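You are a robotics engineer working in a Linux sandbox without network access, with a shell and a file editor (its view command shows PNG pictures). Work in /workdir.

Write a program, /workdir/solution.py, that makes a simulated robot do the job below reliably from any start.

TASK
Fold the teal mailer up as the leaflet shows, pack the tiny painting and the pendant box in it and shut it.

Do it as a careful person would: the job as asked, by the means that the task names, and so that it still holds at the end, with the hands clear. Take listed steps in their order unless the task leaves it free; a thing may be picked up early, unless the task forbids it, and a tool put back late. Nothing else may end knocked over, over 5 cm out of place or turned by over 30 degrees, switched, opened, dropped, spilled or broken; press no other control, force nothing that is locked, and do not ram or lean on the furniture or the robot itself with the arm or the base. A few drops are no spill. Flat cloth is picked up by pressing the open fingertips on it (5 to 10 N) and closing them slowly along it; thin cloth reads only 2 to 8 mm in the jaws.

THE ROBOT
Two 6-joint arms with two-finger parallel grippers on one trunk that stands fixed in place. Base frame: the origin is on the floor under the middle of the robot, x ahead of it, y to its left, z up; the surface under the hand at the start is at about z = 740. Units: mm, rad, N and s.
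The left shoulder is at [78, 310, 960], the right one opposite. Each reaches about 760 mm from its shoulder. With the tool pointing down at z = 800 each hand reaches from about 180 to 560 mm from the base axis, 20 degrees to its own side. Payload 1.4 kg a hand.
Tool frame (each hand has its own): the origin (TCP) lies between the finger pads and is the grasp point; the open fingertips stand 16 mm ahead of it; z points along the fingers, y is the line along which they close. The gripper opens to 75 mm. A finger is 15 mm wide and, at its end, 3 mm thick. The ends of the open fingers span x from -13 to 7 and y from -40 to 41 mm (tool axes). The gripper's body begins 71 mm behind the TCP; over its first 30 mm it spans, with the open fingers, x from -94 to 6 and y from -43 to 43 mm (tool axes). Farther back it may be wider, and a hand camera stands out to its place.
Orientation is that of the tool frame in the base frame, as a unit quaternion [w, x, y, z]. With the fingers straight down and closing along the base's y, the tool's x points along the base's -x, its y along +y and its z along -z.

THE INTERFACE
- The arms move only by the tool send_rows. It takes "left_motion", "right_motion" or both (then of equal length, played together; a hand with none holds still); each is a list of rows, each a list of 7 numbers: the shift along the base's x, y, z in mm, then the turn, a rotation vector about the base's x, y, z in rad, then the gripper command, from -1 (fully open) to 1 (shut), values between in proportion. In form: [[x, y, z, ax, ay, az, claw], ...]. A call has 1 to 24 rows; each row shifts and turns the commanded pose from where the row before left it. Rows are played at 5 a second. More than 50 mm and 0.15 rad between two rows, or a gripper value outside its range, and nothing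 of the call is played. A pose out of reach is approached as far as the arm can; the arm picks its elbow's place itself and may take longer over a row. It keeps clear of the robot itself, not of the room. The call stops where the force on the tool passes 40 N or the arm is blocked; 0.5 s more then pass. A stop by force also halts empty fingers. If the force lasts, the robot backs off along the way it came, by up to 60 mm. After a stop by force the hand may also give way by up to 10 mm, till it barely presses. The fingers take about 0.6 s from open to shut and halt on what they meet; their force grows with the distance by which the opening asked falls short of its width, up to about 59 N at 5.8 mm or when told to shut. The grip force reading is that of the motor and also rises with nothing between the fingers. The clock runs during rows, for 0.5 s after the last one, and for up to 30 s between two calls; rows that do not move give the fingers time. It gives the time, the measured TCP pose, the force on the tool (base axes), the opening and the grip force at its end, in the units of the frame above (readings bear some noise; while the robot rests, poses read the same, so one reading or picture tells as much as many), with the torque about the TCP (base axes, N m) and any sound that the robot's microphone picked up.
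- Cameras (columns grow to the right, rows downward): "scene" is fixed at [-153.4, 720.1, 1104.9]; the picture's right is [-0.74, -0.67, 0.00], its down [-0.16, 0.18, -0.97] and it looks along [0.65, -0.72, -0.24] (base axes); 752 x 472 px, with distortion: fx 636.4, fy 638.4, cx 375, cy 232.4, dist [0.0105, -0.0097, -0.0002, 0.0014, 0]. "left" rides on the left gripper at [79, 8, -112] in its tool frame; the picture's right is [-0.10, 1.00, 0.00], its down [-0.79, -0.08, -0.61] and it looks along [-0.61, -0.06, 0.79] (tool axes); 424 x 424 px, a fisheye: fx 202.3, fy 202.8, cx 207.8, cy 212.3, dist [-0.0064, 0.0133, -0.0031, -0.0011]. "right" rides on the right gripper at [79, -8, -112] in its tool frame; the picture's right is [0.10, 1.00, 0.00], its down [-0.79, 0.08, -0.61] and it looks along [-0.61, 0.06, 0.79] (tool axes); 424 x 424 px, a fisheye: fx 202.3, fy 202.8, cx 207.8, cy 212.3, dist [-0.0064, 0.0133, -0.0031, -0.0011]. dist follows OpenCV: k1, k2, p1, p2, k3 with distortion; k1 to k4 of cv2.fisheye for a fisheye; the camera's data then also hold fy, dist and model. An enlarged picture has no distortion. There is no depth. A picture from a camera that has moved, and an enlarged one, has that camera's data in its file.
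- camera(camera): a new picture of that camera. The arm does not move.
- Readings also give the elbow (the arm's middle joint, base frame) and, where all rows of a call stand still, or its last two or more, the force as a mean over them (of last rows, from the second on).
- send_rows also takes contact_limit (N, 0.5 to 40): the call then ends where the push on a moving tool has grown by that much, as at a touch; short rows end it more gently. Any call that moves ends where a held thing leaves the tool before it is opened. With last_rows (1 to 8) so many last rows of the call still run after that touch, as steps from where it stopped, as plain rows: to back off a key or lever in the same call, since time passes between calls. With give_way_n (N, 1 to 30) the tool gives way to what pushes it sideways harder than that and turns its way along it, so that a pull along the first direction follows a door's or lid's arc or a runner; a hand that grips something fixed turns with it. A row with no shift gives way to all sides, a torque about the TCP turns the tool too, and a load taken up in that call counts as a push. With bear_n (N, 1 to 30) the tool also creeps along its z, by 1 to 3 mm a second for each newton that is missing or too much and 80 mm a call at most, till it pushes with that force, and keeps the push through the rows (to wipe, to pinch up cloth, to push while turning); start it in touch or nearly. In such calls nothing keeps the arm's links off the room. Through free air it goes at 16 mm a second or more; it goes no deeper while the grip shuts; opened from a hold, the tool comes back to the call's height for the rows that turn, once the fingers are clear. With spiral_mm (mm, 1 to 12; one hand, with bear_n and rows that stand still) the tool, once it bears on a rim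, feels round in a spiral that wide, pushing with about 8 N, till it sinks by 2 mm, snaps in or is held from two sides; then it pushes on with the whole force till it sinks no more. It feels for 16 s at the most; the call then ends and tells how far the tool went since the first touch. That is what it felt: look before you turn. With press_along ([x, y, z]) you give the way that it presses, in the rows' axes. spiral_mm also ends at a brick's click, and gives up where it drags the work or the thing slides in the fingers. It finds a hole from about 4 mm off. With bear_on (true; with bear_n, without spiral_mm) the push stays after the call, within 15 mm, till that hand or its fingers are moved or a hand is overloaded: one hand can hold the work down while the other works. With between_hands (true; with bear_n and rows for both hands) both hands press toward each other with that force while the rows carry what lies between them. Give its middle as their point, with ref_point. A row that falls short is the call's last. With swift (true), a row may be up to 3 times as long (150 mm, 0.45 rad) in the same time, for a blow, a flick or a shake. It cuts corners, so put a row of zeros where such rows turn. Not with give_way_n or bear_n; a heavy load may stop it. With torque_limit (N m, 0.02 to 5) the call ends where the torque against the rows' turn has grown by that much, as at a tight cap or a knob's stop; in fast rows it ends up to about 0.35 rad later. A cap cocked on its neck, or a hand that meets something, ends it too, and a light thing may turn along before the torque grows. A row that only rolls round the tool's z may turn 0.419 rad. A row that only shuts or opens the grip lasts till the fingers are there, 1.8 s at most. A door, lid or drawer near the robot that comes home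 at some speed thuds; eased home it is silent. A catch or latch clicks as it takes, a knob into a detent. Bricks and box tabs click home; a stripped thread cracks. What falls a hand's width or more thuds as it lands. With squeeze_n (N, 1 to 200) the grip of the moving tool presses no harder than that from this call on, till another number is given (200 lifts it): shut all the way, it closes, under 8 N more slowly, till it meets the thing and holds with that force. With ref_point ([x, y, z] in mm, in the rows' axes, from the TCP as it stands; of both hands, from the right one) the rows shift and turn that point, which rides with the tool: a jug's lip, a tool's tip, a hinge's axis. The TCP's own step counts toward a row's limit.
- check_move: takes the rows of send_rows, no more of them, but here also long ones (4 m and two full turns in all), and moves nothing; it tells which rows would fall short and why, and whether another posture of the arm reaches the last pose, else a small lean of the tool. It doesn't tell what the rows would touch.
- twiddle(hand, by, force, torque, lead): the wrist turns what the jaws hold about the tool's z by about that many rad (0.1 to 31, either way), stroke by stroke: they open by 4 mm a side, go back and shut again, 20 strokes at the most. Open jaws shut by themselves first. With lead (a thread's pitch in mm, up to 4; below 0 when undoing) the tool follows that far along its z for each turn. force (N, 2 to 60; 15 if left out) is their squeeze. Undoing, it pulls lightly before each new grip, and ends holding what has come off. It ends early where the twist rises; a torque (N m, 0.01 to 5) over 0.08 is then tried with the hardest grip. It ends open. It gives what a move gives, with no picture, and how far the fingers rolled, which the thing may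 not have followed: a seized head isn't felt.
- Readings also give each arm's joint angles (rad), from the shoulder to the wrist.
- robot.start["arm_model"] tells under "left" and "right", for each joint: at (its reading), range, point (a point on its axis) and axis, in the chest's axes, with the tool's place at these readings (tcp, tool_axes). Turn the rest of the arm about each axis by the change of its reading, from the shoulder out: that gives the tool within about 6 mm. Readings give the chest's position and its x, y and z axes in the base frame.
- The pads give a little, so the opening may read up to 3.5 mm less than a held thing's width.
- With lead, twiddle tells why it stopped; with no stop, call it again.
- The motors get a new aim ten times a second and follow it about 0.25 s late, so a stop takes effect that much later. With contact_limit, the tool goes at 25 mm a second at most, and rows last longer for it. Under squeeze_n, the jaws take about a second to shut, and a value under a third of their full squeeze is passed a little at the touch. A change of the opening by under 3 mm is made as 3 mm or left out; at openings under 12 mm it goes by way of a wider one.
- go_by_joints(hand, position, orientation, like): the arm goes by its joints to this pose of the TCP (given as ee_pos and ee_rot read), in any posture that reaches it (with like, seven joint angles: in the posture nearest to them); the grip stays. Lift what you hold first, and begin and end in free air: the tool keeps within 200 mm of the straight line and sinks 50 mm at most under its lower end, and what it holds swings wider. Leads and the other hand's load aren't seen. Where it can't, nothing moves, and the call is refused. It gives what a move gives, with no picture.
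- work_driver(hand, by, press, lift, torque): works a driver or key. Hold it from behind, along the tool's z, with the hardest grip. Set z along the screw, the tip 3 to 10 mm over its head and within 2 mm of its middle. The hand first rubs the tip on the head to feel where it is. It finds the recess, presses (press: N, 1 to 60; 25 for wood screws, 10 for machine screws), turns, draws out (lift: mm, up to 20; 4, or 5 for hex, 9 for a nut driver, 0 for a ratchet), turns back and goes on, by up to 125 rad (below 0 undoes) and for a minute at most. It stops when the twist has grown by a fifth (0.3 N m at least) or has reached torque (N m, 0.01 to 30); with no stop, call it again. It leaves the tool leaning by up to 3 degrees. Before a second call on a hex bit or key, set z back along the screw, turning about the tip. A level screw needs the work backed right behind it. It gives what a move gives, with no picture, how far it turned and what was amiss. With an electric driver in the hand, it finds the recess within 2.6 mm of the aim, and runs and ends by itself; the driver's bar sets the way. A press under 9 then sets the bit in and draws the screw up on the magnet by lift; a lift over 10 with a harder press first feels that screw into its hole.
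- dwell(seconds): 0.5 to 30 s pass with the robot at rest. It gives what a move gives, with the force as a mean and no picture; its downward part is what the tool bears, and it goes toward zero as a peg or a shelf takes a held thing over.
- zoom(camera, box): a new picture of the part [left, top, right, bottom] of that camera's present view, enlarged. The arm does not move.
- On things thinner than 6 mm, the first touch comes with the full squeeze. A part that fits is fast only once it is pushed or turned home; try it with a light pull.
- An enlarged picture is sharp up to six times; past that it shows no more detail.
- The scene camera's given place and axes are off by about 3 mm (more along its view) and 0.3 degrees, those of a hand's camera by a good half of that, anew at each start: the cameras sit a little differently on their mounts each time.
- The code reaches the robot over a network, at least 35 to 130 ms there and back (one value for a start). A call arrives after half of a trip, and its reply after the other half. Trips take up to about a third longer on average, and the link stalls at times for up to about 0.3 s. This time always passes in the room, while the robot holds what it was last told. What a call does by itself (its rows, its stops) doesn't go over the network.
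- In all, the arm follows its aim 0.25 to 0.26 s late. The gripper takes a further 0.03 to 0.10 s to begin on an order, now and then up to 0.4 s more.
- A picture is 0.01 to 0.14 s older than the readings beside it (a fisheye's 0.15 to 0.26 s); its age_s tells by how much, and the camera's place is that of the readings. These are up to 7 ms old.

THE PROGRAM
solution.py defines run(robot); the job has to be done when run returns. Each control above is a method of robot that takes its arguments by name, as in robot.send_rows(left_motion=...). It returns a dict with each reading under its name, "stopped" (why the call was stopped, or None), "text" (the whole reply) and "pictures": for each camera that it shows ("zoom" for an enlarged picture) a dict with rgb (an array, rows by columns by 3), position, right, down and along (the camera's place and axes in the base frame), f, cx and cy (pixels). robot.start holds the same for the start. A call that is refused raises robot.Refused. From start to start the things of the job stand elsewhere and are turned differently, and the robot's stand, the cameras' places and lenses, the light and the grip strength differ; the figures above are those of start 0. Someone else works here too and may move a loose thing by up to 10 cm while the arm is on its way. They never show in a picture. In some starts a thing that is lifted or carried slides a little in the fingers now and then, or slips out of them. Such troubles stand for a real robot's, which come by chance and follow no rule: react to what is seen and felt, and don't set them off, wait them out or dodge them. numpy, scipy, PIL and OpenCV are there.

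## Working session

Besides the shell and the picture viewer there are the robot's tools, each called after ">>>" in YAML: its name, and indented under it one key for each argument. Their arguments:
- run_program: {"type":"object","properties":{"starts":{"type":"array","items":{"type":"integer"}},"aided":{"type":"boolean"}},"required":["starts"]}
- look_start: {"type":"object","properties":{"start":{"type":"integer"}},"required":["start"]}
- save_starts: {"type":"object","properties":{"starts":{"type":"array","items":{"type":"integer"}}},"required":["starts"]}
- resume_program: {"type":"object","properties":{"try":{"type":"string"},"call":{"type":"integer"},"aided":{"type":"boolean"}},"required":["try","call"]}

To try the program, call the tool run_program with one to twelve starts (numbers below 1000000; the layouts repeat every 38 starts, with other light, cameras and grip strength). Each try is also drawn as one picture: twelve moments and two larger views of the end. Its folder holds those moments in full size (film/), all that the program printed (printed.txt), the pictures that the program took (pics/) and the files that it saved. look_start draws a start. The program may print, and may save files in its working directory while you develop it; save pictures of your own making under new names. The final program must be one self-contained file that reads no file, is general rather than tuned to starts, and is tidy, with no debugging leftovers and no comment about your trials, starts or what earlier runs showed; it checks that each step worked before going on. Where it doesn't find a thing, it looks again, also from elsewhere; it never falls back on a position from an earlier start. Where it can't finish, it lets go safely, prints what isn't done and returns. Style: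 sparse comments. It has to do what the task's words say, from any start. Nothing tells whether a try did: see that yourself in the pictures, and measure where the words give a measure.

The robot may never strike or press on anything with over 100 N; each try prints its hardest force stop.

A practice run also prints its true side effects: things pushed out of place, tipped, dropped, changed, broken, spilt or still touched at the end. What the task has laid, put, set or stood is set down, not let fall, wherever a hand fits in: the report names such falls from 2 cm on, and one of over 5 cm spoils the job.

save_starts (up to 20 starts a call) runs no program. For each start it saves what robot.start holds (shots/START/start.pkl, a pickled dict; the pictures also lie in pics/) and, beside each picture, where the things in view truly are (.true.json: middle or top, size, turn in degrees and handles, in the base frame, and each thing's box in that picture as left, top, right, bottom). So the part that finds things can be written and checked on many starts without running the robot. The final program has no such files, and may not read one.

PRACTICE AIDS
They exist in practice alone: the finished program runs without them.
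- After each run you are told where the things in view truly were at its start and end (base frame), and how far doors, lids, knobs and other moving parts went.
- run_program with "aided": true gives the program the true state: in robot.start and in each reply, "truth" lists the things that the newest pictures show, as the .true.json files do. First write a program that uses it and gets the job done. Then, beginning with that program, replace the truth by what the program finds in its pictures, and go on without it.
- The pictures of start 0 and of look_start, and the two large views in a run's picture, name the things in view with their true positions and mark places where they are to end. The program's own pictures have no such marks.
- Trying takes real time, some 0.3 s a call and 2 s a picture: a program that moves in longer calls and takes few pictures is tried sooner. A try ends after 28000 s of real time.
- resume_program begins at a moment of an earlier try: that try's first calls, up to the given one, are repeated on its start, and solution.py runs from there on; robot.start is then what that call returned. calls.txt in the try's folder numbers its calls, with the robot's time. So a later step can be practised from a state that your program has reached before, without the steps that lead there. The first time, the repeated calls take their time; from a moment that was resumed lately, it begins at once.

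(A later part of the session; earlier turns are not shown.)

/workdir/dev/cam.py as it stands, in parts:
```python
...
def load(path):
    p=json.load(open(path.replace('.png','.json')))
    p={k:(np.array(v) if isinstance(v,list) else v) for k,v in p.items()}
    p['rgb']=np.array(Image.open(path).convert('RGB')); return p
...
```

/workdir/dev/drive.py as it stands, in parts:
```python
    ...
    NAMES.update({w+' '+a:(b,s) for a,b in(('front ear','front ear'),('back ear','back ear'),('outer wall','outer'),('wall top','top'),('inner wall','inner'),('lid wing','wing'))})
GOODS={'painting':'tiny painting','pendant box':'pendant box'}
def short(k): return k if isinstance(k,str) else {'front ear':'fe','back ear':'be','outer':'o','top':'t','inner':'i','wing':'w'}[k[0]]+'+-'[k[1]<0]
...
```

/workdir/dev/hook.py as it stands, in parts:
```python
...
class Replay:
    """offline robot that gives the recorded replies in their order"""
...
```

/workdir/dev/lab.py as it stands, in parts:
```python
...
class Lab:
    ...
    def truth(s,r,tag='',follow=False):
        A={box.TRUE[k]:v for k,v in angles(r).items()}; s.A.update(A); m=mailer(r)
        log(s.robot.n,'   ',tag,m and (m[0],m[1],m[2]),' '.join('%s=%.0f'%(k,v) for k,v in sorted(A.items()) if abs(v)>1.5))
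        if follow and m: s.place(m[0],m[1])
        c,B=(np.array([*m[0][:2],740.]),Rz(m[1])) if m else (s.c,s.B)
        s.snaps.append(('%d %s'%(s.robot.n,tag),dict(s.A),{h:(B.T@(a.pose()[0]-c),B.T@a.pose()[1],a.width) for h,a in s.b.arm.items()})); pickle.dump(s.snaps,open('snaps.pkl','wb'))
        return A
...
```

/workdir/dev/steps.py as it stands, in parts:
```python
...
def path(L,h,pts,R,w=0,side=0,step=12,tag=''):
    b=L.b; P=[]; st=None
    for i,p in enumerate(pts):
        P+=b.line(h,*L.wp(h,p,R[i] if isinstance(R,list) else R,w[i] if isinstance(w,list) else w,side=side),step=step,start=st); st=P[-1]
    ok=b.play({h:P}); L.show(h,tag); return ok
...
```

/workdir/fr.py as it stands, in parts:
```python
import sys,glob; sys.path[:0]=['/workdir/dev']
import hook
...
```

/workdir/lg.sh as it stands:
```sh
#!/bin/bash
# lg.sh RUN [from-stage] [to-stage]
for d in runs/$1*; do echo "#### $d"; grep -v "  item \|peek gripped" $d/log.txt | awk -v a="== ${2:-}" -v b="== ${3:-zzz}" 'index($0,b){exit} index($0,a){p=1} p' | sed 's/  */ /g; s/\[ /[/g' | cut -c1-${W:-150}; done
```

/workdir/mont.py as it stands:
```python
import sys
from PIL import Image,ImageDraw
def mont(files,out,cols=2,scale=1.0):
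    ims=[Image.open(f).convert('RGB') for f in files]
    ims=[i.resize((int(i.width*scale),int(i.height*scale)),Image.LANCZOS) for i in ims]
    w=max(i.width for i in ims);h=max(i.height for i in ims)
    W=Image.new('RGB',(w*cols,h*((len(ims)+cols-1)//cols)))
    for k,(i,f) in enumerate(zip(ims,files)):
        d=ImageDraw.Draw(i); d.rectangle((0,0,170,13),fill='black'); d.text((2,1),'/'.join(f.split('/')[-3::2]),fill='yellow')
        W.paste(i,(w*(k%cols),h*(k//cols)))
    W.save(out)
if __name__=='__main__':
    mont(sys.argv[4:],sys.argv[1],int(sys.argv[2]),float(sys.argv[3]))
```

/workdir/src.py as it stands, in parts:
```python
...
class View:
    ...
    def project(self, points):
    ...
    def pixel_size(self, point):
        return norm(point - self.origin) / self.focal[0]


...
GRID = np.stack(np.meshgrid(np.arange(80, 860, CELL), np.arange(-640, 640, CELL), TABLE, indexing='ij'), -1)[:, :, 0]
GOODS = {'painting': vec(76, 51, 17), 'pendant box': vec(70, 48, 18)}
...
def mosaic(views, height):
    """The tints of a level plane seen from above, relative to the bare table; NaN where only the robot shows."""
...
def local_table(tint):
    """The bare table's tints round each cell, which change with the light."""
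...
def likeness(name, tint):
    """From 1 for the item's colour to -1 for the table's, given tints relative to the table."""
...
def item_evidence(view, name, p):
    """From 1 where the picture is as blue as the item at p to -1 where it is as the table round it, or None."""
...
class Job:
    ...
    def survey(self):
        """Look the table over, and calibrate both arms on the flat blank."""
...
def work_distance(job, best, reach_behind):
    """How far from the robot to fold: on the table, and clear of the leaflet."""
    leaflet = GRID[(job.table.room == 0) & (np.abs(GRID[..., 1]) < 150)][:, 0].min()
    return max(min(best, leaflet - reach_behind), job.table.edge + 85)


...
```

```bash
cd /workdir && python3 mont.py /tmp/m.png 3 1 runs/077_start62/pics/000_scene.png runs/077_start62/pics/004_left.png runs/077_start62/pics/012_left.png runs/077_start62/pics/017_left.png runs/077_start62/pics/063_left.png runs/077_start62/pics/052_left.png; cat dev/hook.py; sed -n 1,200p parts/30_vision.py | sed -n 1,75p
```

```text
"""dev wrapper: records calls, logs, saves and restores the job at stage borders"""
import sys, os, glob, pickle, time, traceback, json, inspect, shutil
import numpy as np
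from PIL import Image
np.set_printoptions(precision=1,suppress=True,linewidth=200)
LOG=None
def log(*a):
    global LOG
    if LOG is None: LOG=open('log.txt','w')
    print(*a,file=LOG,flush=True)
def strip(r):
    r=dict(r); r['pictures']={k:{a:b for a,b in p.items() if a!='rgb'} for k,p in (r.get('pictures') or {}).items()}; r.pop('text',None); return r
def read(folder,pics=True):
    out=[]
    with open(os.path.join(folder,'rec.pkl'),'rb') as f:
        while True:
            try: out.append(pickle.load(f))
            except Exception: return out
def files(folder,rec):
    """call number -> picture file"""
    F=sorted((f for f in glob.glob(folder+'/pics/*.png') if not os.path.basename(f).startswith('000')),key=lambda f:int(os.path.basename(f).split('_')[0]))
    N=[e[0] for e in rec if e[1] in('camera','zoom')]
    return dict(zip(N[::-1],F[::-1])) if len(F)>len(N) else dict(zip(N,F))
def with_rgb(folder,n,r,F):
    r=dict(r,text=''); r['pictures']={k:dict(p,rgb=np.array(Image.open(F.get(n) or '%s/pics/000_%s.png'%(folder,k)).convert('RGB'))) for k,p in r['pictures'].items()}; return r
class End(BaseException): pass
class Rec:
    def __init__(s,robot,n=0):
        s._r=robot; s.n=n; s._f=open('rec.pkl','wb'); s.start=robot.start; s.Refused=robot.Refused; s.last=s.start; s.reading=s.start; s.truth={}; s._dump((n,'start',{},s.start))
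    def _dump(s,e):
        pickle.dump((*e[:3],strip(e[3])),s._f); s._f.flush()
        for t in e[3].get('truth') or []: s.truth[t['name']]=dict(t,n=s.n)
    def __getattr__(s,name):
        if name.startswith('_'): raise AttributeError(name)
        def call(**kw):
            s.n+=1; r=getattr(s._r,name)(**kw); s._dump((s.n,name,kw,r)); s.last=r
            if 'time' in r: s.reading=r
            for l in r.get('text','').splitlines():
                if l.strip() and not l.startswith(('stops so far','time','left_','right_','chest','left joints','right joints','taken')) and name not in('zoom','camera'): log(s.n,'TEXT',l[:150])
            return r
        return call
class Replay:
    """offline robot that gives the recorded replies in their order"""
    Refused=RuntimeError
    def __init__(s,folder):
        s._d=folder; s._rec=read(folder); s._F=files(folder,s._rec); s.n=0; s.truth={}; s.start=s.reading=s._take(0)
    def _take(s,i):
        n,_,_,r=s._rec[i]
        for t in r.get('truth') or []: s.truth[t['name']]=dict(t,n=n)
        return with_rgb(s._d,n,r,s._F)
    def __getattr__(s,name):
        if name.startswith('_'): raise AttributeError(name)
        def call(**kw):
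            while True:
                s.n+=1
                if s.n>=len(s._rec): raise End()
                if s._rec[s.n][1]==name: break
            s.last=s._take(s.n); return s.last
        return call


# ---------------------------------------------------------------- pictures

def camera_pose(picture):
    u, _, vt = np.linalg.svd(np.stack([picture['right'], picture['down'], picture['along']], 1))
    return np.array(picture['position'], float), u @ vt


def nudged(p, R, change):
    """A pose shifted and turned (rad) in the room's axes."""
    return p + change[:3], matrix(change[3:]) @ R


class View:
    """A picture, sorted into teal card, table and neither, with its camera."""

    def __init__(self, picture, origin, axes):
        self.origin, self.axes = origin, axes
        self.focal = vec(picture['f'], picture.get('fy', picture['f']))
        self.centre = vec(picture['cx'], picture['cy'])
        self.fisheye = picture.get('model') == 'fisheye'
        self.distortion = picture.get('dist')
        self.rgb = cv2.GaussianBlur(np.asarray(picture['rgb'], np.float32), (0, 0), 0.7)
        red, green, blue = self.rgb.transpose(2, 0, 1)
        self.signal = np.maximum(np.minimum(green, 0.65 * green + 0.35 * blue) - 0.85 * red, 0)
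        self.teal = np.clip((self.signal / (green + 10) - 0.2) / 0.12, 0, 1)
        warm = (np.minimum(red - blue, 2.5 * (green - blue)) / (red + 10) - 0.12) / 0.08
        self.table = np.clip(warm, 0, 1) * np.clip((red - 45) / 45, 0, 1) * (red > 0.95 * green)
        self.evidence = cv2.resize(self.teal - self.table, None, fx=0.5, fy=0.5, interpolation=cv2.INTER_AREA)

    def project(self, points):
        x, y, z = np.moveaxis((points - self.origin) @ self.axes, -1, 0)
        if self.fisheye:
            r = np.hypot(x, y) + 1e-9
            angle = np.minimum(np.arctan2(r, z), 1.7)
            scale = angle * np.polyval([*self.distortion[::-1], 1], angle ** 2) / r
            return np.stack([x * scale, y * scale], -1) * self.focal + self.centre
        x, y = x / np.maximum(z, 1), y / np.maximum(z, 1)
        if self.distortion is not None:
            k1, k2, p1, p2, k3 = self.distortion
            r2 = np.minimum(x * x + y * y, 2)
            scale = np.polyval([k3, k2, k1, 1], r2)
            x, y = (x * scale + 2 * p1 * x * y + p2 * (r2 + 2 * x * x),
                    y * scale + 2 * p2 * x * y + p1 * (r2 + 2 * y * y))
        return np.stack([x, y], -1) * self.focal + self.centre

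    def pixel_size(self, point):
        return norm(point - self.origin) / self.focal[0]


def sample(image, pixels):
    pixels = pixels.astype(np.float32)
    return cv2.remap(image, pixels[..., 0], pixels[..., 1], cv2.INTER_LINEAR)


def fill(shape, polygons):
    mask = np.zeros(shape, np.uint8)
    for polygon in polygons:
        cv2.fillPoly(mask, [np.rint(np.clip(polygon, -2000, 2000) * 8).astype(np.int32)], 1, shift=3)
    return mask


def faces(view, frames, rims):
    """The rim of each panel's face that is turned to the camera."""
    found = []
    for name, (R, t) in frames.items():
        level = CARD if (view.origin - t) @ R[:, 2] > CARD / 2 else 0
        found.append(rims[name][0] @ R.T + (t + level * R[:, 2]))
    return np.concatenate(found), np.cumsum([len(points) for points in found])[:-1]


def silhouette(view, frames):
    points, cuts = faces(view, frames, ROUGH_RIMS)
    return fill(view.evidence.shape, np.split(view.project(points) / 2 - 0.25, cuts))
```

View /tmp/m.png

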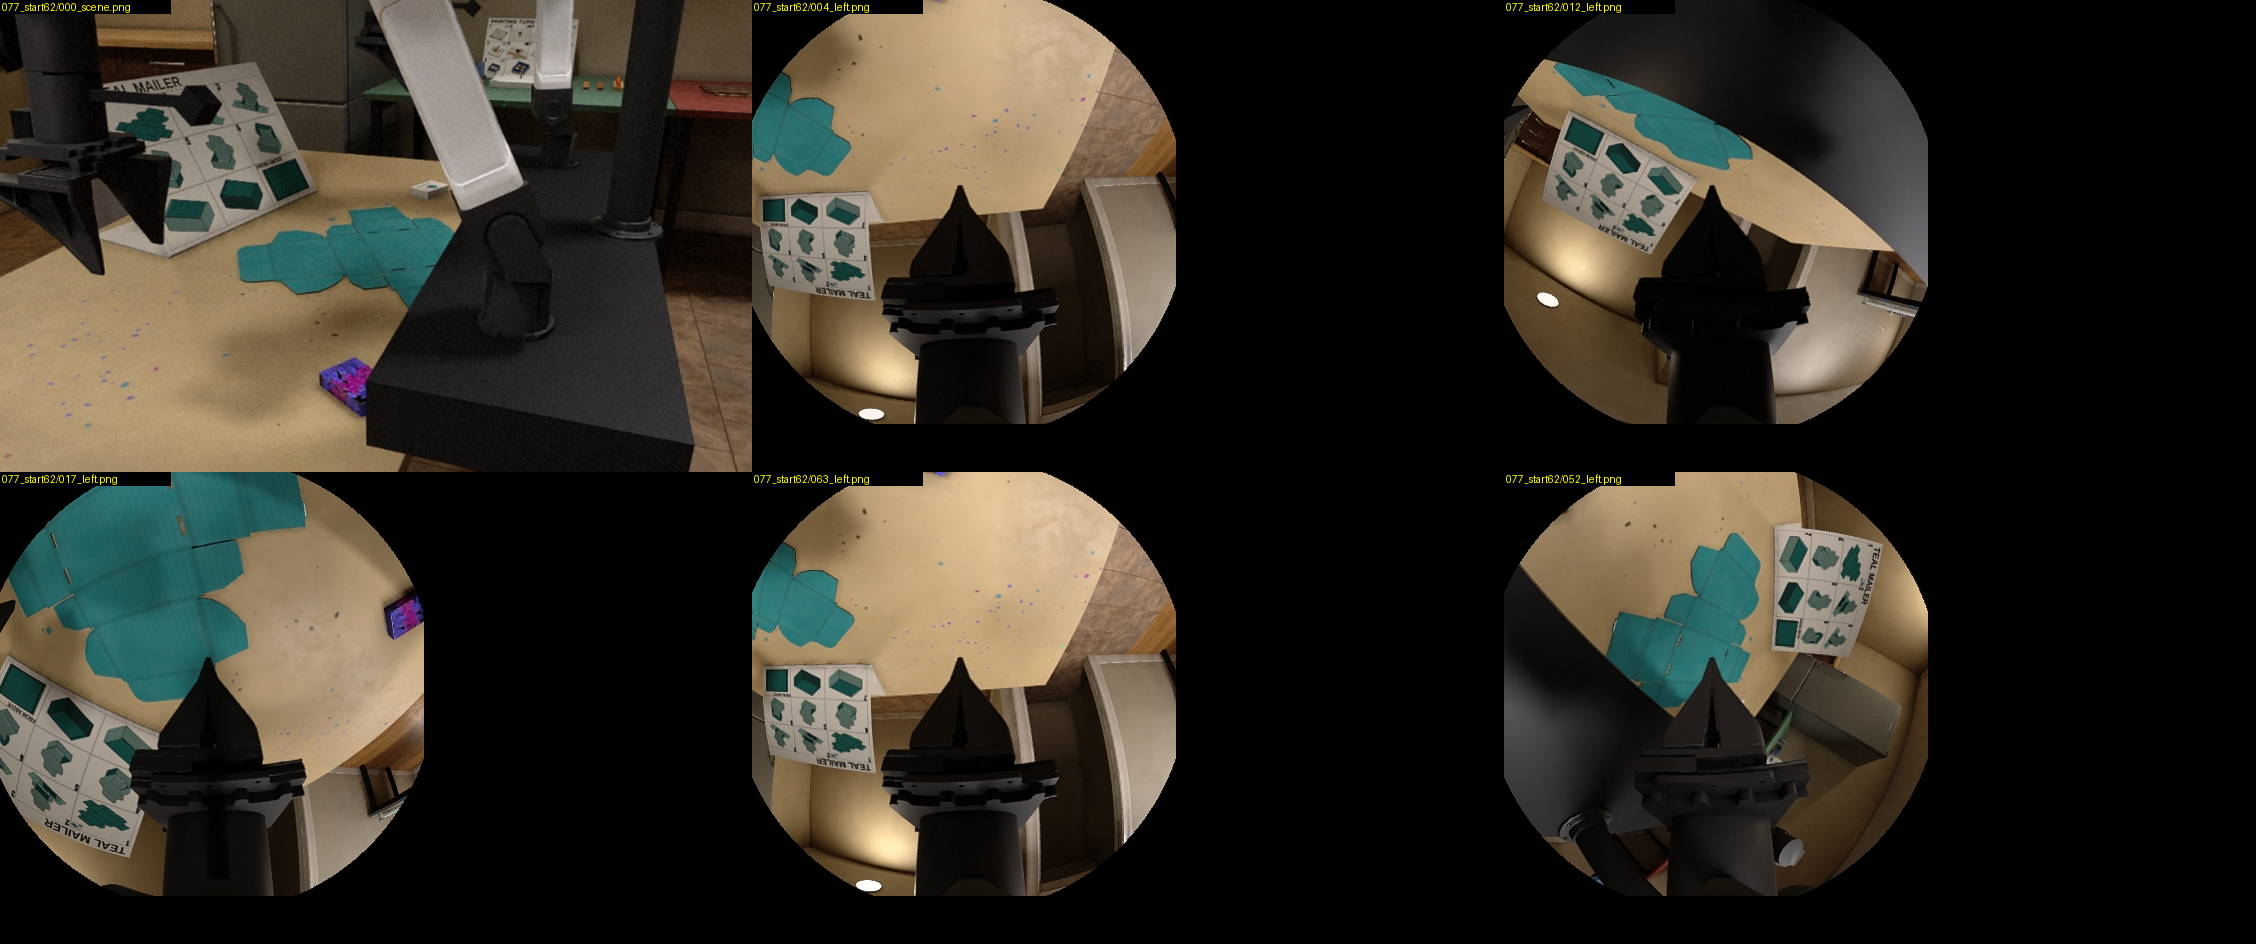

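```bash
cd /workdir && cat > /tmp/d62.py <<'EOF'
import sys; sys.path[:0]=['/workdir/dev','/workdir']
import hook, src as S, numpy as np, cv2
from src import *
R=hook.Replay('runs/077_start62'); job=S.Job(R)
old=S.find_item
def fi(name,views,allowed):
    tint=mosaic(views,GOODS[name][2]); like=likeness(name,tint-local_table(tint))
    score = ndimage.gaussian_filter(like, 3.5) - 0.7 * ndimage.gaussian_filter(np.maximum(like, 0), 14)
    cell = np.unravel_index(np.argmax(np.where(allowed, score, -9)), score.shape); print(name,GRID[cell],score[cell], score.max(), GRID[np.unravel_index(np.argmax(score), score.shape)])
    p=GRID[cell]
    for v in sorted(views,key=lambda v:v.pixel_size(p))[:12]: print('  ',np.rint(v.project(p)),item_evidence(v,name,p) is not None)
    im=np.hstack([np.clip(128+100*np.nan_to_num(tint,nan=-1.2),0,255),np.repeat((128+127*like)[...,None],3,2),np.repeat((255*allowed)[...,None],3,2)]).astype(np.uint8)
    cv2.imwrite('/tmp/%s.png'%name[:4],cv2.resize(im,None,fx=2,fy=2))
    return old(name,views,allowed)
S.find_item=fi
try: job.survey()
except hook.End: pass
print(job.items, R.truth['tiny painting'])
EOF
time python3 /tmp/d62.py
```

```text
painting [224. 288. 740.] 0.7815801442276662 0.7815801442276662 [224. 288. 740.]
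   [-57.  25.] False
   [529. 171.] False
   [-114.  175.] False
   [-84. 157.] False
   [38. 21.] False
   [174. -30.] False
   [480.  93.] False
   [397. 197.] False
   [400. 138.] True
   [100.  54.] True
   [402.  15.] False
   [419.  30.] False
pendant box [ 324. -424.  740.] 0.7781405253112519 0.7781405253112519 [ 324. -424.  740.]
   [ 228. -111.] False
   [-79. 290.] False
   [509.  93.] False
   [489.  63.] False
   [123.  27.] True
   [312. -40.] False
   [-64. 168.] False
   [ 34. 194.] True
   [ 54. 213.] True
   [112. 117.] True
   [-21.  76.] False
   [13. 46.] False
{'painting': None, 'pendant box': Item(name='pendant box', p=array([ 324. , -428.1,  740. ]), yaw=np.float64(64.5))} {'name': 'tiny painting', 'centre': [222.0, 292.0, 748.0], 'size': [76.0, 51.0, 17.0], 'yaw': -32.0, 'tilt': 0, 'foot_top_z': [740.0, 757.0], 'n': 49}
real	0m12.745s
user	0m11.865s
sys	0m0.896s
```

View /tmp/pain.png

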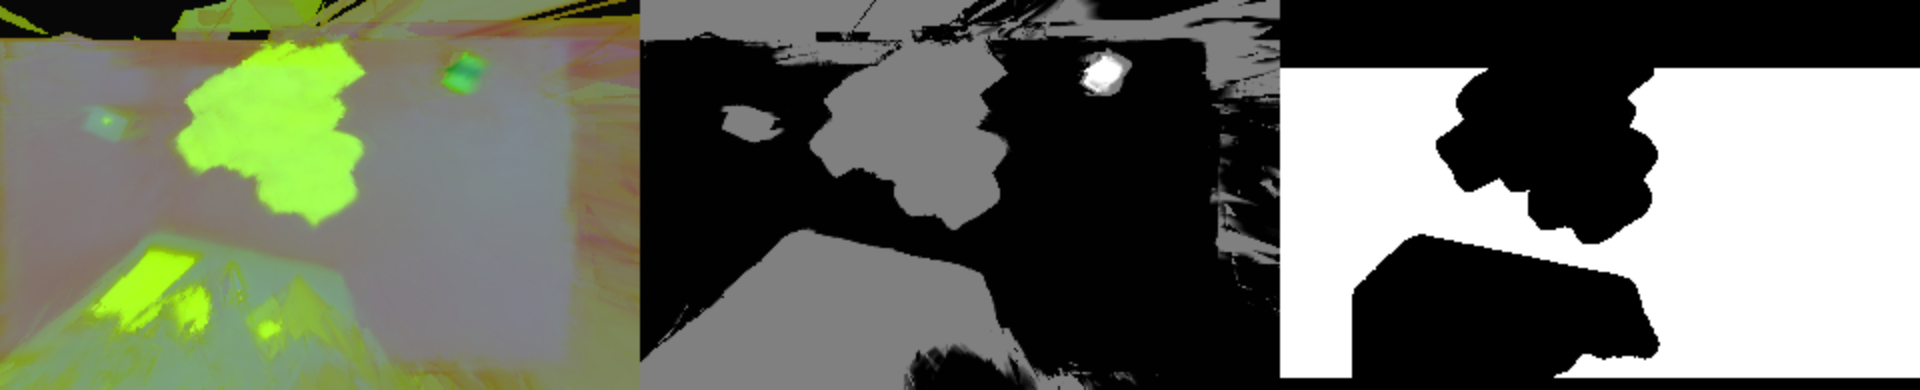

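```bash
cd /workdir && W=190 ./lg.sh 077_start64 | cut -c1-190 | head -70; python3 - <<'EOF'
import json,glob
for s in range(38):
    T={}
    for f in glob.glob('/workdir/shots/%d/pics/*.true.json'%s)+glob.glob('/workdir/shots/%d/*.true.json'%s):
        d=json.load(open(f)); d=d if isinstance(d,list) else d.get('things',d)
        for t in d: T[t['name']]=t
    o=[]
    for n in T:
        if n in('teal mailer','tiny painting','pendant box') or 'leaflet' in n: o.append('%s %s %s'%(n[:4],[int(v) for v in T[n].get('centre',[0,0])[:2]],T[n].get('yaw')))
    print(s,' | '.join(sorted(o)))
EOF
```

```text
#### runs/077_start64
0 == survey t=0
 offset [-0.9 -1.3 0. ] edge 200.0
50 == clear_table t=61
85 == lay_blank t=109
89 look [322, 45, 163] t0 | err -0.3 -0.6 -0.1 
95 look [322, 45, 163] t0 | err 0.5 -0.1 -0.0 
95 drag to [384. 65. 180.] [(0.0, -107.0, 0), (-140.0, 60.5, 21)]
99 tips [-1. 1. 0.] [-6. -12. 5.]
106 look [362, 58, 170] t0 | err 2.9 1.2 0.7 
112 look [362, 58, 170] t0 | err 2.1 0.9 0.6 
112 drag to [384. 65. 180.] [(0.0, -107.0, 0), (-140.0, 60.5, 21)]
116 tips [2. -8. 1.] [-2. -14. 4.]
123 look [374, 68, 177] t0 | err 2.6 0.7 0.8 
124 == lift_lid_end t=142
130 look [374, 68, 177] t0 | err 0.5 0.8 0.7 
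140 peek flicked d[-1 -1 0] t0 lid=30 tuck=6 back=8 | R[1 194 115] e[1 1 0] w75 L[4 -23 3] e[4 -3 -2] w0
147 look [374, 68, 178] t0 lid=7 tuck=0 back=-0 | err 0.4 0.6 -0.3 
148 == fold_back t=171
153 peek in d[1 -1 0] t0 lid=30 back=15 | R[3 125 27] e[3 2 -1] w0 L[4 -24 2] e[4 -4 -3] w0
156 peek pressed d[2 2 0] t0 lid=13 back=135 | R[0 18 35] e[0 5 2] w0 L[2 -26 2] e[3 -6 -3] w0
165 look [376, 72, 178] t0 back=80 | err 0.9 1.7 0.7 
166 == fold_front t=213
174 peek rocked d[0 -11 -1] t18 back=68 | R[-1 153 161] e[-1 4 -2] w2 L[-29 -151 38] e[1 -1 -2] w0
185 look [376, 65, 179] t8 back=78 | err -0.5 2.1 0.1 front+23 back-10
192 peek pressed d[-0 -3 -1] t0 front=135 | R[10 16 4] e[5 4 -1] w0 L[-25 -24 32] e[0 -3 -2] w0
202 look [371, 62, 179] t0 front=81 tuck=-1 | err 0.5 -1.7 -0.2 
203 == fold_first_ears t=281
204 TEXT right hand out of reach, approached as far as the arm can: row 4 (row 4: the arm would meet the robot's body; short by 9.0 mm and 0.017 rad)
TROUBLE the robot is in its own way fold_first_ears:1788 hold_front:1557 hover:1009 go:987
205 peek trouble d[-0 2 0] t0 | R[34 -56 74] e[0 0 0] w40 L[-3 -240 121] e[0 0 0] w0
205 trouble the robot is in its own way
218 look [372, 62, 179] t0 back=72 | err -0.8 -1.7 0.1 front-19
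219 == fold_first_ears t=300
TROUBLE the right hand cannot reach fold_first_ears:1788 hold_front:1557 hover:1009 go:987
222 peek trouble d[1 2 -0] t0 | R[169 12 128] e[-1 2 -2] w0 L[-5 -239 201] e[0 1 1] w0
222 trouble the right hand cannot reach
236 look [372, 62, 179] t0 | err -0.3 -1.7 0.2 front-20
237 == fold_first_ears t=326
TROUBLE the right hand cannot reach fold_first_ears:1788 hold_front:1557 hover:1009 go:987
240 peek trouble d[0 2 -0] t0 | R[171 12 128] e[1 2 -2] w0 L[-5 -242 197] e[0 -2 -3] w0
STOPPED 240
0 pend [518, -297] 158.0 | teal [428, -40] -107.0 | tiny [702, 85] -174.0
1 pend [445, -257] 166.0 | teal [438, 67] -141.0 | tiny [340, 260] -179.0
2 pend [632, -289] -134.0 | teal [420, 5] -67.0 | tiny [626, 262] 44.0
3 pend [468, -449] 163.0 | teal [418, -116] -83.0 | tiny [629, 156] 89.0
4 pend [411, -436] -134.0 | teal [418, -22] 141.0 | tiny [344, 207] 21.0
5 pend [666, -204] -121.0 | teal [424, -20] -95.0 | tiny [520, 312] -130.0
6 pend [300, -279] -21.0 | teal [363, -11] 51.0 | tiny [465, 251] -107.0
7 pend [404, -322] 126.0 | teal [406, -103] -49.0 | tiny [404, 324] -96.0
8 pend [519, -380] 65.0 | teal [407, -99] 28.0 | tiny [565, 105] 172.0
9 pend [420, -343] 180.0 | teal [428, -56] -134.0 | tiny [279, 111] -140.0
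10 pend [462, -487] 97.0 | teal [381, -182] -61.0 | tiny [317, 139] 180.0
11 pend [374, -328] -73.0 | teal [440, -125] -41.0 | tiny [500, 202] -118.0
12 pend [661, -369] -34.0 | teal [459, -115] -79.0 | tiny [585, 183] 168.0
13 pend [520, -365] 177.0 | teal [362, -147] 35.0 | tiny [460, 272] -127.0
14 pend [413, -342] -75.0 | teal [494, 26] -179.0 | tiny [358, 342] 168.0
15 pend [554, -369] 69.0 | teal [501, -78] 137.0 | tiny [358, 242] -61.0
16 pend [391, -285] 169.0 | teal [449, -36] -144.0 | tiny [431, 232] -17.0
17 pend [442, -279] -39.0 | teal [474, 10] 104.0 | tiny [431, 354] -124.0
18 pend [477, -192] 113.0 | teal [389, 40] 30.0 | tiny [535, 243] 178.0
19 pend [522, -429] -135.0 | teal [461, 52] -104.0 | tiny [654, 208] 37.0
20 pend [278, -373] -75.0 | teal [387, 27] -67.0 | tiny [432, 270] -173.0
21 pend [443, -210] -52.0 | teal [432, 40] 24.0 | tiny [463, 359] -15.0
22 pend [490, -508] 41.0 | teal [448, -176] -104.0 | tiny [596, 81] 45.0
23 pend [651, -365] -50.0 | teal [391, -23] -72.0 | tiny [458, 227] 13.0
24 pend [319, -427] 65.0 | teal [290, -112] -58.0 | tiny [222, 292] -32.0
25 pend [525, -406] 76.0 | teal [401, -151] -108.0 | tiny [426, 115] -22.0
26 pend [440, -325] 72.0 | teal [323, 46] 163.0 | tiny [373, 245] 68.0
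27 pend [597, -239] 179.0 | teal [550, 79] 47.0 | tiny [580, 404] -61.0
28 pend [352, -479] -45.0 | teal [279, -185] -59.0 | tiny [272, 170] 117.0
29 pend [326, -437] -50.0 | teal [464, -112] -43.0 | tiny [485, 227] 114.0
30 pend [334, -352] 144.0 | teal [329, -67] -97.0 | tiny [477, 116] -10.0
31 pend [556, -308] 3.0 | teal [479, -97] 20.0 | tiny [520, 233] -143.0
32 pend [545, -235] 37.0 | teal [384, 7] 67.0 | tiny [325, 269] 104.0
33 pend [509, -282] 80.0 | teal [449, 62] -178.0 | tiny [385, 452] -5.0
34 pend [407, -345] -87.0 | teal [401, 75] -55.0 | tiny [531, 350] 144.0
35 pend [600, -347] 155.0 | teal [433, -98] -98.0 | tiny [570, 281] -144.0
36 pend [361, -290] 80.0 | teal [367, -26] -112.0 | tiny [445, 297] -33.0
37 pend [532, -321] -149.0 | teal [443, -59] 130.0 | tiny [454, 265] 173.0
```

```bash
cd /workdir && cat parts/50_hand.py parts/75_walls.py
```

```text
# ---------------------------------------------------------------- hands at the mailer

class Hand:
    """An arm at work in the mailer's frame, which is mirrored in x if `flip` is -1."""

    def __init__(self, job, arm, flip):
        self.job, self.arm, self.flip = job, arm, flip

    def axes(self):
        return self.job.mailer.axes * (self.flip, 1, 1)

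    def to_room(self, pose):
        axes = self.axes()
        R = axes @ pose.R * (1, self.flip, 1)
        return Pose(self.job.mailer.origin + axes @ pose.p, R, pose.width, axes @ pose.force)

    def from_room(self, pose):
        axes = self.axes().T
        R = axes @ pose.R * (1, self.flip, 1)
        return Pose(axes @ (pose.p - self.job.mailer.origin), R, pose.width, axes @ pose.force)

    def goal(self):
        return self.from_room(self.arm.goal())

    def pose(self):
        return self.from_room(self.arm.pose())

    def spot(self, name, x, y, gap=0.0, bent=None):
        """A point of the flat blank, `gap` outside its panel, as that lies now or when bent to an angle."""
        mailer = self.job.mailer if bent is None else self.job.mailer.but({name: bent})
        return (mailer.spot(name, self.flip * x, y, gap) - mailer.origin) @ self.axes()

    def own(self, name):
        """The name of a panel on this hand's side."""
        return name, self.flip

    def go(self, *poses, **options):
        go({self: poses}, **options)

    def follow(self, poses, **options):
        follow({self: poses}, **options)

    def track(self, poses, lead=NONE, sideways=True):
        """Follow a path against a load, leading the hand by as much as it lags. Gives the last lead."""
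        for pair in zip(poses[::2], poses[1::2]):
            self.follow([pose._replace(p=pose.p + lead) for pose in pair])
            lead = np.clip(lead + 0.7 * (pair[1].p - self.pose().p) * (sideways, 1, 1), -20, 20)
        return lead

    def settle(self, pose, lead=NONE):
        """Creep up to a pose against a load. Gives the lead that holds it."""
        for _ in range(8):
            lead = self.track([pose] * 2, lead)
            if abs(pose.p[2] - self.pose().p[2]) < 0.7 and norm(pose.p - self.pose().p) < 2:
                break
        return lead

    def hover(self, *poses, **options):
        """A straight move of the empty hand that ends in free air."""
        self.go(*poses, squeeze_n=ANY_SQUEEZE, **options)
        self.job.body.arrive([self.arm])
        self.await_fingers()

    def fly(self, pose):
        self.job.body.swing({self.arm: self.to_room(pose)}, squeeze_n=ANY_SQUEEZE)
        self.await_fingers()

    def pinch(self, pose, what, **options):
        self.go(pose, **options)
        self.await_fingers()
        require(0.7 < self.arm.opening < 12, f'the fingers missed {what}')

    def await_fingers(self):
        for _ in range(3):
            if abs(self.arm.opening - self.arm.width) > 5:
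                self.job.body.wait(0.5)


def in_room(paths):
    return {hand.arm: [hand.to_room(pose) for pose in poses] for hand, poses in paths.items()}


def go(keys, **options):
    next(iter(keys)).job.body.move(in_room(keys), **options)


def follow(paths, **options):
    next(iter(paths)).job.body.play(in_room(paths), **options)


def at(x, y, z, R, width=0.0, force=NONE):
    return Pose(vec(x, y, z), R, width, force)


def by_finger(p, R, width, side, force=NONE):
    """The pose that puts one fingertip, the one toward `side`, at p."""
    return Pose(p - np.sign(R[:, 1] @ side) * width / 2 * R[:, 1], R, width, force)


def shifted(pose, by=NONE, width=None, force=NONE):
    return Pose(pose.p + by, pose.R, pose.width if width is None else width, force)


def drawn_back(pose, distance, width):
    return shifted(pose, -distance * pose.R[:, 2], width)


def swung(pose, centre, axis, degrees):
    R = turn(axis, degrees)
    return pose._replace(p=centre + R @ (pose.p - centre), R=R @ pose.R)


def on_wall(outward, hinge, radius, angle, gap):
    """A point `gap` outside a wall that is raised by `angle`."""
    along, out = outward * cos(angle) + Z * sin(angle), outward * sin(angle) - Z * cos(angle)
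    return hinge * outward + CARD / 2 * Z + radius * along + gap * out


def sided(arm, p, horn, azimuth, lean, width=0.0):
    """A pose in the room, given as for the right arm and mirrored for the left."""
    s = -arm.side
    return Pose(p * vec(1, s, 1), tool(s * horn, s * azimuth, lean), width)


# ---------------------------------------------------------------- back and front walls
# The lid lies to the main hand's side, and the hands' x points to the robot.
# Card springs back, so each crease is bent well past its angle and held there for a while.

def hold_down(hand, x, y, R, force, height):
    hand.fly(at(x, y, height, R))
    hand.go(at(x, y, 18, R), rows=5)
    hand.go(at(x, y, 5, R, force=-force * Z), rows=4)


def lift_lid_end(job):
    """Drag the tuck's end upward by friction, which leaves the lid standing off the table."""
    main, other = job.main, job.other
    R = tool(180, 90, 5)

    def edge(y, z, force=NONE):
        return by_finger(vec(0, y, z), R, FULL_WIDTH, Y, force)

    def lifted():
        return job.mailer.spot('tuck', 0, 270)[2] > TABLE + 14

    for push in 6, 7.5, 9, 9:
        main.fly(edge(280, 40))
        job.look()
        hold_down(other, 0, -20, tool(180, -85, 55), 1.7 * push, 60)
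        if lifted():
            return
        main.hover(edge(280, 12), rows=3)
        main.go(edge(279, 0, -0.7 * Z), edge(270.3, 0, vec(0, -2, -0.5)), rows=3)
        hold = other.goal()
        go({main: [edge(270.3, 0, vec(0, -0.7 * push, -0.5))],
            other: [shifted(hold, force=hold.force + 0.35 * push * Y)]}, rows=3)
        path = []
        for z in 0.3, 0.6, 1, 1.5, 2, 3, 4.5, 7, 10, 14, 19, 25, *range(32, 113, 8):
            y = np.interp(z, [0, 12, 32, 52, 72, 83, 93, 102, 112], [270.3, 269.8, 267.3, 262.5, 255.8, 251.8, 245.8, 239, 230])
            path.append(edge(y, z, -push * min(1, 0.7 + z / 60) * vec(0, cos(0.18 * z), sin(0.18 * z))))
        main.follow(path)
        job.peek('flicked')  #D
        top = main.pose().p + FULL_WIDTH / 2 * Y
        go({main: [edge(top[1] + 8, top[2] + 8)], other: [hold]}, rows=3)
        main.hover(edge(292, top[2]), rows=3)
        job.look({'lid': 8, 'tuck': 1})
        if lifted():
            return
        other.go(shifted(other.goal(), 55 * Z))
    raise Trouble('the lid could not be lifted')


def fold_back(job):
    """Get under the lid, follow it down to the back wall and bend that over."""
    main = job.main
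    low, flat = tool(180, 90, 55), tool(180, 90, 68)
    main.hover(at(0, 295, 25, low))
    main.go(at(0, 290, 7, low), at(0, 255, 7, low), rows=3)
    main.go(at(0, 245, 35, low), at(0, 225, 80, flat), at(0, 195, 118, flat), at(0, 165, 105, flat),
            at(0, 128, 42, flat), Pose(on_wall(Y, 54, 74, 24, 4), flat), step=20)
    job.peek('in')  #D
    path = [Pose(on_wall(Y, 54, np.interp(a, [28, 60], [74, 52]), a, 4), tool(180, 90, np.interp(a, [30, 140], [68, 15])))
            for a in range(28, 147, 6)]
    main.go(*path, step=15)
    main.go(Pose(on_wall(Y, 54, 52, 146, 4), path[-1].R, force=vec(0, -3, -4)), rows=4)
    job.peek('pressed')  #D
    job.body.wait(15)
    main.hover(*path[:3:-3], at(0, 140, 35, low), at(0, 230, 50, low))
    job.other.hover(shifted(job.other.goal(), 55 * Z), at(-30, -150, 40, tool(180, -90, 55)))
    job.look({'back': 80, 'lid': 14})


def round_lid(hand):
    """Pass the standing lid on the robot's side."""
    hand.hover(at(190, 40, 240, tool(180, 0, 35)), at(170, 10, 130, tool(180, -5, 35)))


def fold_front(job):
    """Rock the blank back by its tuck, get under the front wall and bend that over."""
    main, other = job.main, job.other
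    R, low = tool(180, 0, 35), tool(180, -90, 55)
    grip = Pose(main.spot('tuck', 0, 242), turn(X, job.mailer.lean + job.mailer['tuck']) @ R)
    other.fly(at(-30, -150, 40, low))
    main.hover(at(40, 200, 240, tool(180, 40, 40), 60), drawn_back(grip, 70, 60))
    main.go(shifted(grip, width=60), rows=4)
    main.pinch(grip, 'the tuck', rows=3, squeeze_n=25)
    rock = [swung(grip, 54 * Y, X, -a) for a in range(0, 31, 3)]
    main.go(*rock, step=12)
    job.peek('rocked')  #D
    other.go(at(-30, -135, 6, low), rows=3)
    other.go(at(-30, -88, 3, low), rows=5)
    main.go(*rock[:2:-1], step=12)
    main.go(shifted(rock[3], width=60), rows=3)
    main.go(drawn_back(rock[3], 70, 60))
    round_lid(main)
    job.look({'front': 8})
    hold_down(main, 5, 12, tool(180, -5, 35), 16, 70)
    hold, path = main.goal(), []
    for a in range(8, 143, 4):
        push = np.interp(a, [8, 25, 125, 140], [1.5, 3, 2.5, 5]) * vec(0, sin(a), cos(a))
        path.append(Pose(on_wall(-Y, 54, 47, a, 4) - 25 * X, low, force=push))
    follow({other: path, main: [shifted(hold, force=hold.force - pose.force[1] / 2 * Y) for pose in path]})
    job.peek('pressed')  #D
    job.body.wait(15)
    follow({other: [shifted(pose) for pose in path[:10:-4]] + [at(-25, -110, 60, low)], main: [hold]})
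    other.hover(at(0, -230, 120, tool(180, -90, 30)))
    main.hover(shifted(hold, 95 * Z))
    job.look({'front': 80})


def front_grip(hand, angle, force=NONE):
    return Pose(hand.spot('front', 35, -86, bent=angle), turn(X, 90 - angle) @ tool(180, 0, 40), force=force)


def work_place(job):
    return Mailer({'x': work_distance(job, 430, 200), 'yaw': job.mailer['yaw'] + wrap(-90 - job.mailer['yaw'])})


def astray(job, distance, angle):
    place = work_place(job)
    return norm(job.mailer.origin - place.origin) > distance or abs(job.mailer['yaw'] - place['yaw']) > angle


def hold_front(hand):
    """Take the front wall, bring the mailer before the robot, facing it, and hold it there."""
    job, start, end = hand.job, hand.job.mailer, work_place(hand.job)
    grip = front_grip(hand, start['front'])
    if hand.goal().p[1] > 60:
        round_lid(hand)
    hand.hover(shifted(grip, 45 * Z, 40))
    hand.go(shifted(grip, width=40), rows=4)
    hand.pinch(grip, 'the front wall', rows=3, squeeze_n=45)
    if astray(job, 15, 4):
        path, count = [], max(norm(end.origin - start.origin) / 6, abs(end['yaw'] - start['yaw']) / 3.75)
        for t in np.linspace(0, 1, int(count) + 3)[1:]:
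            job.mailer = start.but({name: start[name] + t * (end[name] - start[name]) for name in ('x', 'y', 'yaw')})
            path.append(hand.to_room(shifted(grip, 3 * Z)))
        job.body.play({hand.arm: path})
    hand.go(front_grip(hand, 88, -6 * Z), rows=3)
    job.look({'front': 88})
    require(not astray(job, 30, 10), 'the mailer did not come along')
    for each in job.main, job.other:
        each.flip = -each.arm.side


def leave_front(hand):
    grip = hand.pose()._replace(R=hand.goal().R, width=30)
    hand.go(grip, rows=3)
    hand.hover(shifted(grip, vec(45, 0, 70)), at(200, -60, 130, tool(180, 0, 40)))


def bring_home(hand):
    if astray(hand.job, 25, 7):
        hold_front(hand)
        leave_front(hand)
        hand.job.look()
```

```bash
cd /workdir && cat > /tmp/lf.py <<'EOF'
import sys,glob,pickle; sys.path[:0]=['/workdir/dev','/workdir']
import src as S, numpy as np, drive, hook
from src import *
for d in sorted(glob.glob('runs/07[1-7]_*'),key=lambda d:int(d.split('start')[1])%38):
    F=sorted(glob.glob(d+'/state_*.pkl'))
    if not F: continue
    try: job=pickle.load(open(F[0],'rb'))[0]
    except Exception as e: print(d,e); continue
    L=GRID[job.table.room==0]; L=L[L[:,0]<850]
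    print(d[5:],int(d.split('start')[1])%38,'edge',job.table.edge,[int(L[np.abs(L[:,1]-y)<50][:,0].min(initial=999)) for y in range(-300,301,100)],int(work_distance(job,400,232)),int(work_distance(job,430,200)))
EOF
python3 /tmp/lf.py | awk '!s[$2]++'; cat dry3.py; python3 -c "
import json,glob
for f in glob.glob('/workdir/shots/24/**/*.true.json',recursive=True): print([t['name'] for t in json.load(open(f))])"
```

```text
071_start43 5 edge 292.0 [788, 784, 780, 780, 776, 999, 999] 400 430
072_start44 6 edge 200.0 [732, 700, 700, 696, 700, 700, 780] 400 430
072_start45 7 edge 244.0 [736, 736, 740, 744, 748, 748, 999] 400 430
071_start47 9 edge 192.0 [680, 660, 676, 676, 680, 680, 768] 400 430
075_start50 12 edge 288.0 [740, 744, 752, 768, 776, 999, 999] 400 430
075_start51 13 edge 200.0 [668, 656, 664, 680, 696, 708, 812] 400 430
075_start52 14 edge 244.0 [724, 720, 728, 732, 740, 744, 844] 400 430
075_start53 15 edge 196.0 [792, 684, 688, 688, 692, 700, 704] 400 430
075_start54 16 edge 292.0 [784, 784, 784, 788, 792, 816, 999] 400 430
075_start55 17 edge 244.0 [999, 748, 712, 684, 676, 999, 999] 400 430
077_start56 18 edge 248.0 [724, 724, 728, 736, 744, 756, 999] 400 430
077_start57 19 edge 292.0 [792, 760, 760, 764, 768, 772, 820] 400 430
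077_start58 20 edge 188.0 [616, 624, 640, 648, 656, 999, 999] 400 430
077_start59 21 edge 296.0 [744, 732, 744, 764, 780, 800, 999] 400 430
077_start60 22 edge 292.0 [828, 776, 756, 740, 744, 704, 768] 400 430
077_start61 23 edge 240.0 [999, 732, 720, 708, 700, 684, 688] 400 430
077_start62 24 edge 204.0 [572, 592, 612, 632, 660, 999, 999] 380 412
077_start63 25 edge 236.0 [724, 716, 704, 704, 999, 999, 999] 400 430
077_start64 26 edge 200.0 [612, 612, 616, 624, 632, 644, 764] 384 416
077_start65 27 edge 296.0 [756, 712, 720, 740, 760, 780, 840] 400 430
"""offline reach check of the stages with a perfect robot"""
import sys; sys.path[:0]=['/workdir/dev','/workdir']
import src as S, hook, pickle, numpy as np, traceback
from src import *
np.set_printoptions(precision=1,suppress=True,linewidth=200)
class Fake:
    def __init__(s): s.start=pickle.load(open('shots/5/start.pkl','rb'))
def make(x,yaw,edge=290,leaf=760):
    job=Job(Fake()); job.mailer=blank_at(vec(x,0,TABLE),yaw); t=job.table=Table.__new__(Table); t.edge=edge; t.room=distance_to((GRID[...,0]>=leaf)&(np.abs(GRID[...,1])<200)); return job
W={}; S.GOODS_NOW=False; S.agreement=lambda *a:0
def send(self,commands,**o):
    for i in range(len(next(iter(commands.values())))):
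        B={}
        for a in self.arms:
            q=commands[a][i][0] if a in commands else a.command; B[a]=arm_balls(a.side,q)
            W['reach']=min(W.get('reach',9),inverse(a.side,*forward(a.side,q))[1]); W['plat']=min(W.get('plat',999),platform_gap(*B[a])); W['table']=min(W.get('table',999),(B[a][0][2:,2]-TABLE-B[a][1][2:]).min())
            W['xmax']=max(W.get('xmax',0),(B[a][0][:,0]+B[a][1]).max())
        (c,r),(d,s)=B.values(); W['gap']=min(W.get('gap',999),(np.linalg.norm(c[:,None]-d,axis=-1)-r[:,None]-s).min()); W['rows']=W.get('rows',0)+1
    for a in self.arms: a.q=a.aim+BACKLASH*a.way; a.opening=a.width if a.width else (47 if S.GOODS_NOW else 3)
S.Body.arrive=lambda s,a:None; S.Body.send=send; S.Body.wait=lambda s,t:None
def look(self,creases=(),**k): self.mailer=self.mailer.but(dict(creases))
S.Job.look=look; S.spot_item=lambda job,name,near=None: job.items[name]
if __name__=='__main__':
  for x,yaw,edge,leaf in eval(sys.argv[1]):
    job=make(x,yaw,edge,leaf); job.stand_back(); job.items={'painting':Item('painting',vec(520,400,TABLE),0),'pendant box':Item('pendant box',vec(520,-400,TABLE),0)}; print(x,yaw)
    for f in [f for t in TASKS[2:] for f in t.steps]:
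        W.clear(); S.GOODS_NOW=f.__name__=='pack'
        try: f(job)
        except Trouble as e: print('TROUBLE',e,traceback.format_exc().splitlines()[3:7])
        if W: print('  %-18s'%f.__name__,' '.join('%s %.2f'%kv if kv[0]=='reach' else '%s %.0f'%kv for kv in W.items()))Traceback (most recent call last):
  File "<string>", line 3, in <module>
    for f in glob.glob('/workdir/shots/24/**/*.true.json',recursive=True): print([t['name'] for t in json.load(open(f))])
                                                                                  ~^^^^^^^^
TypeError: string indices must be integers, not 'str'
```

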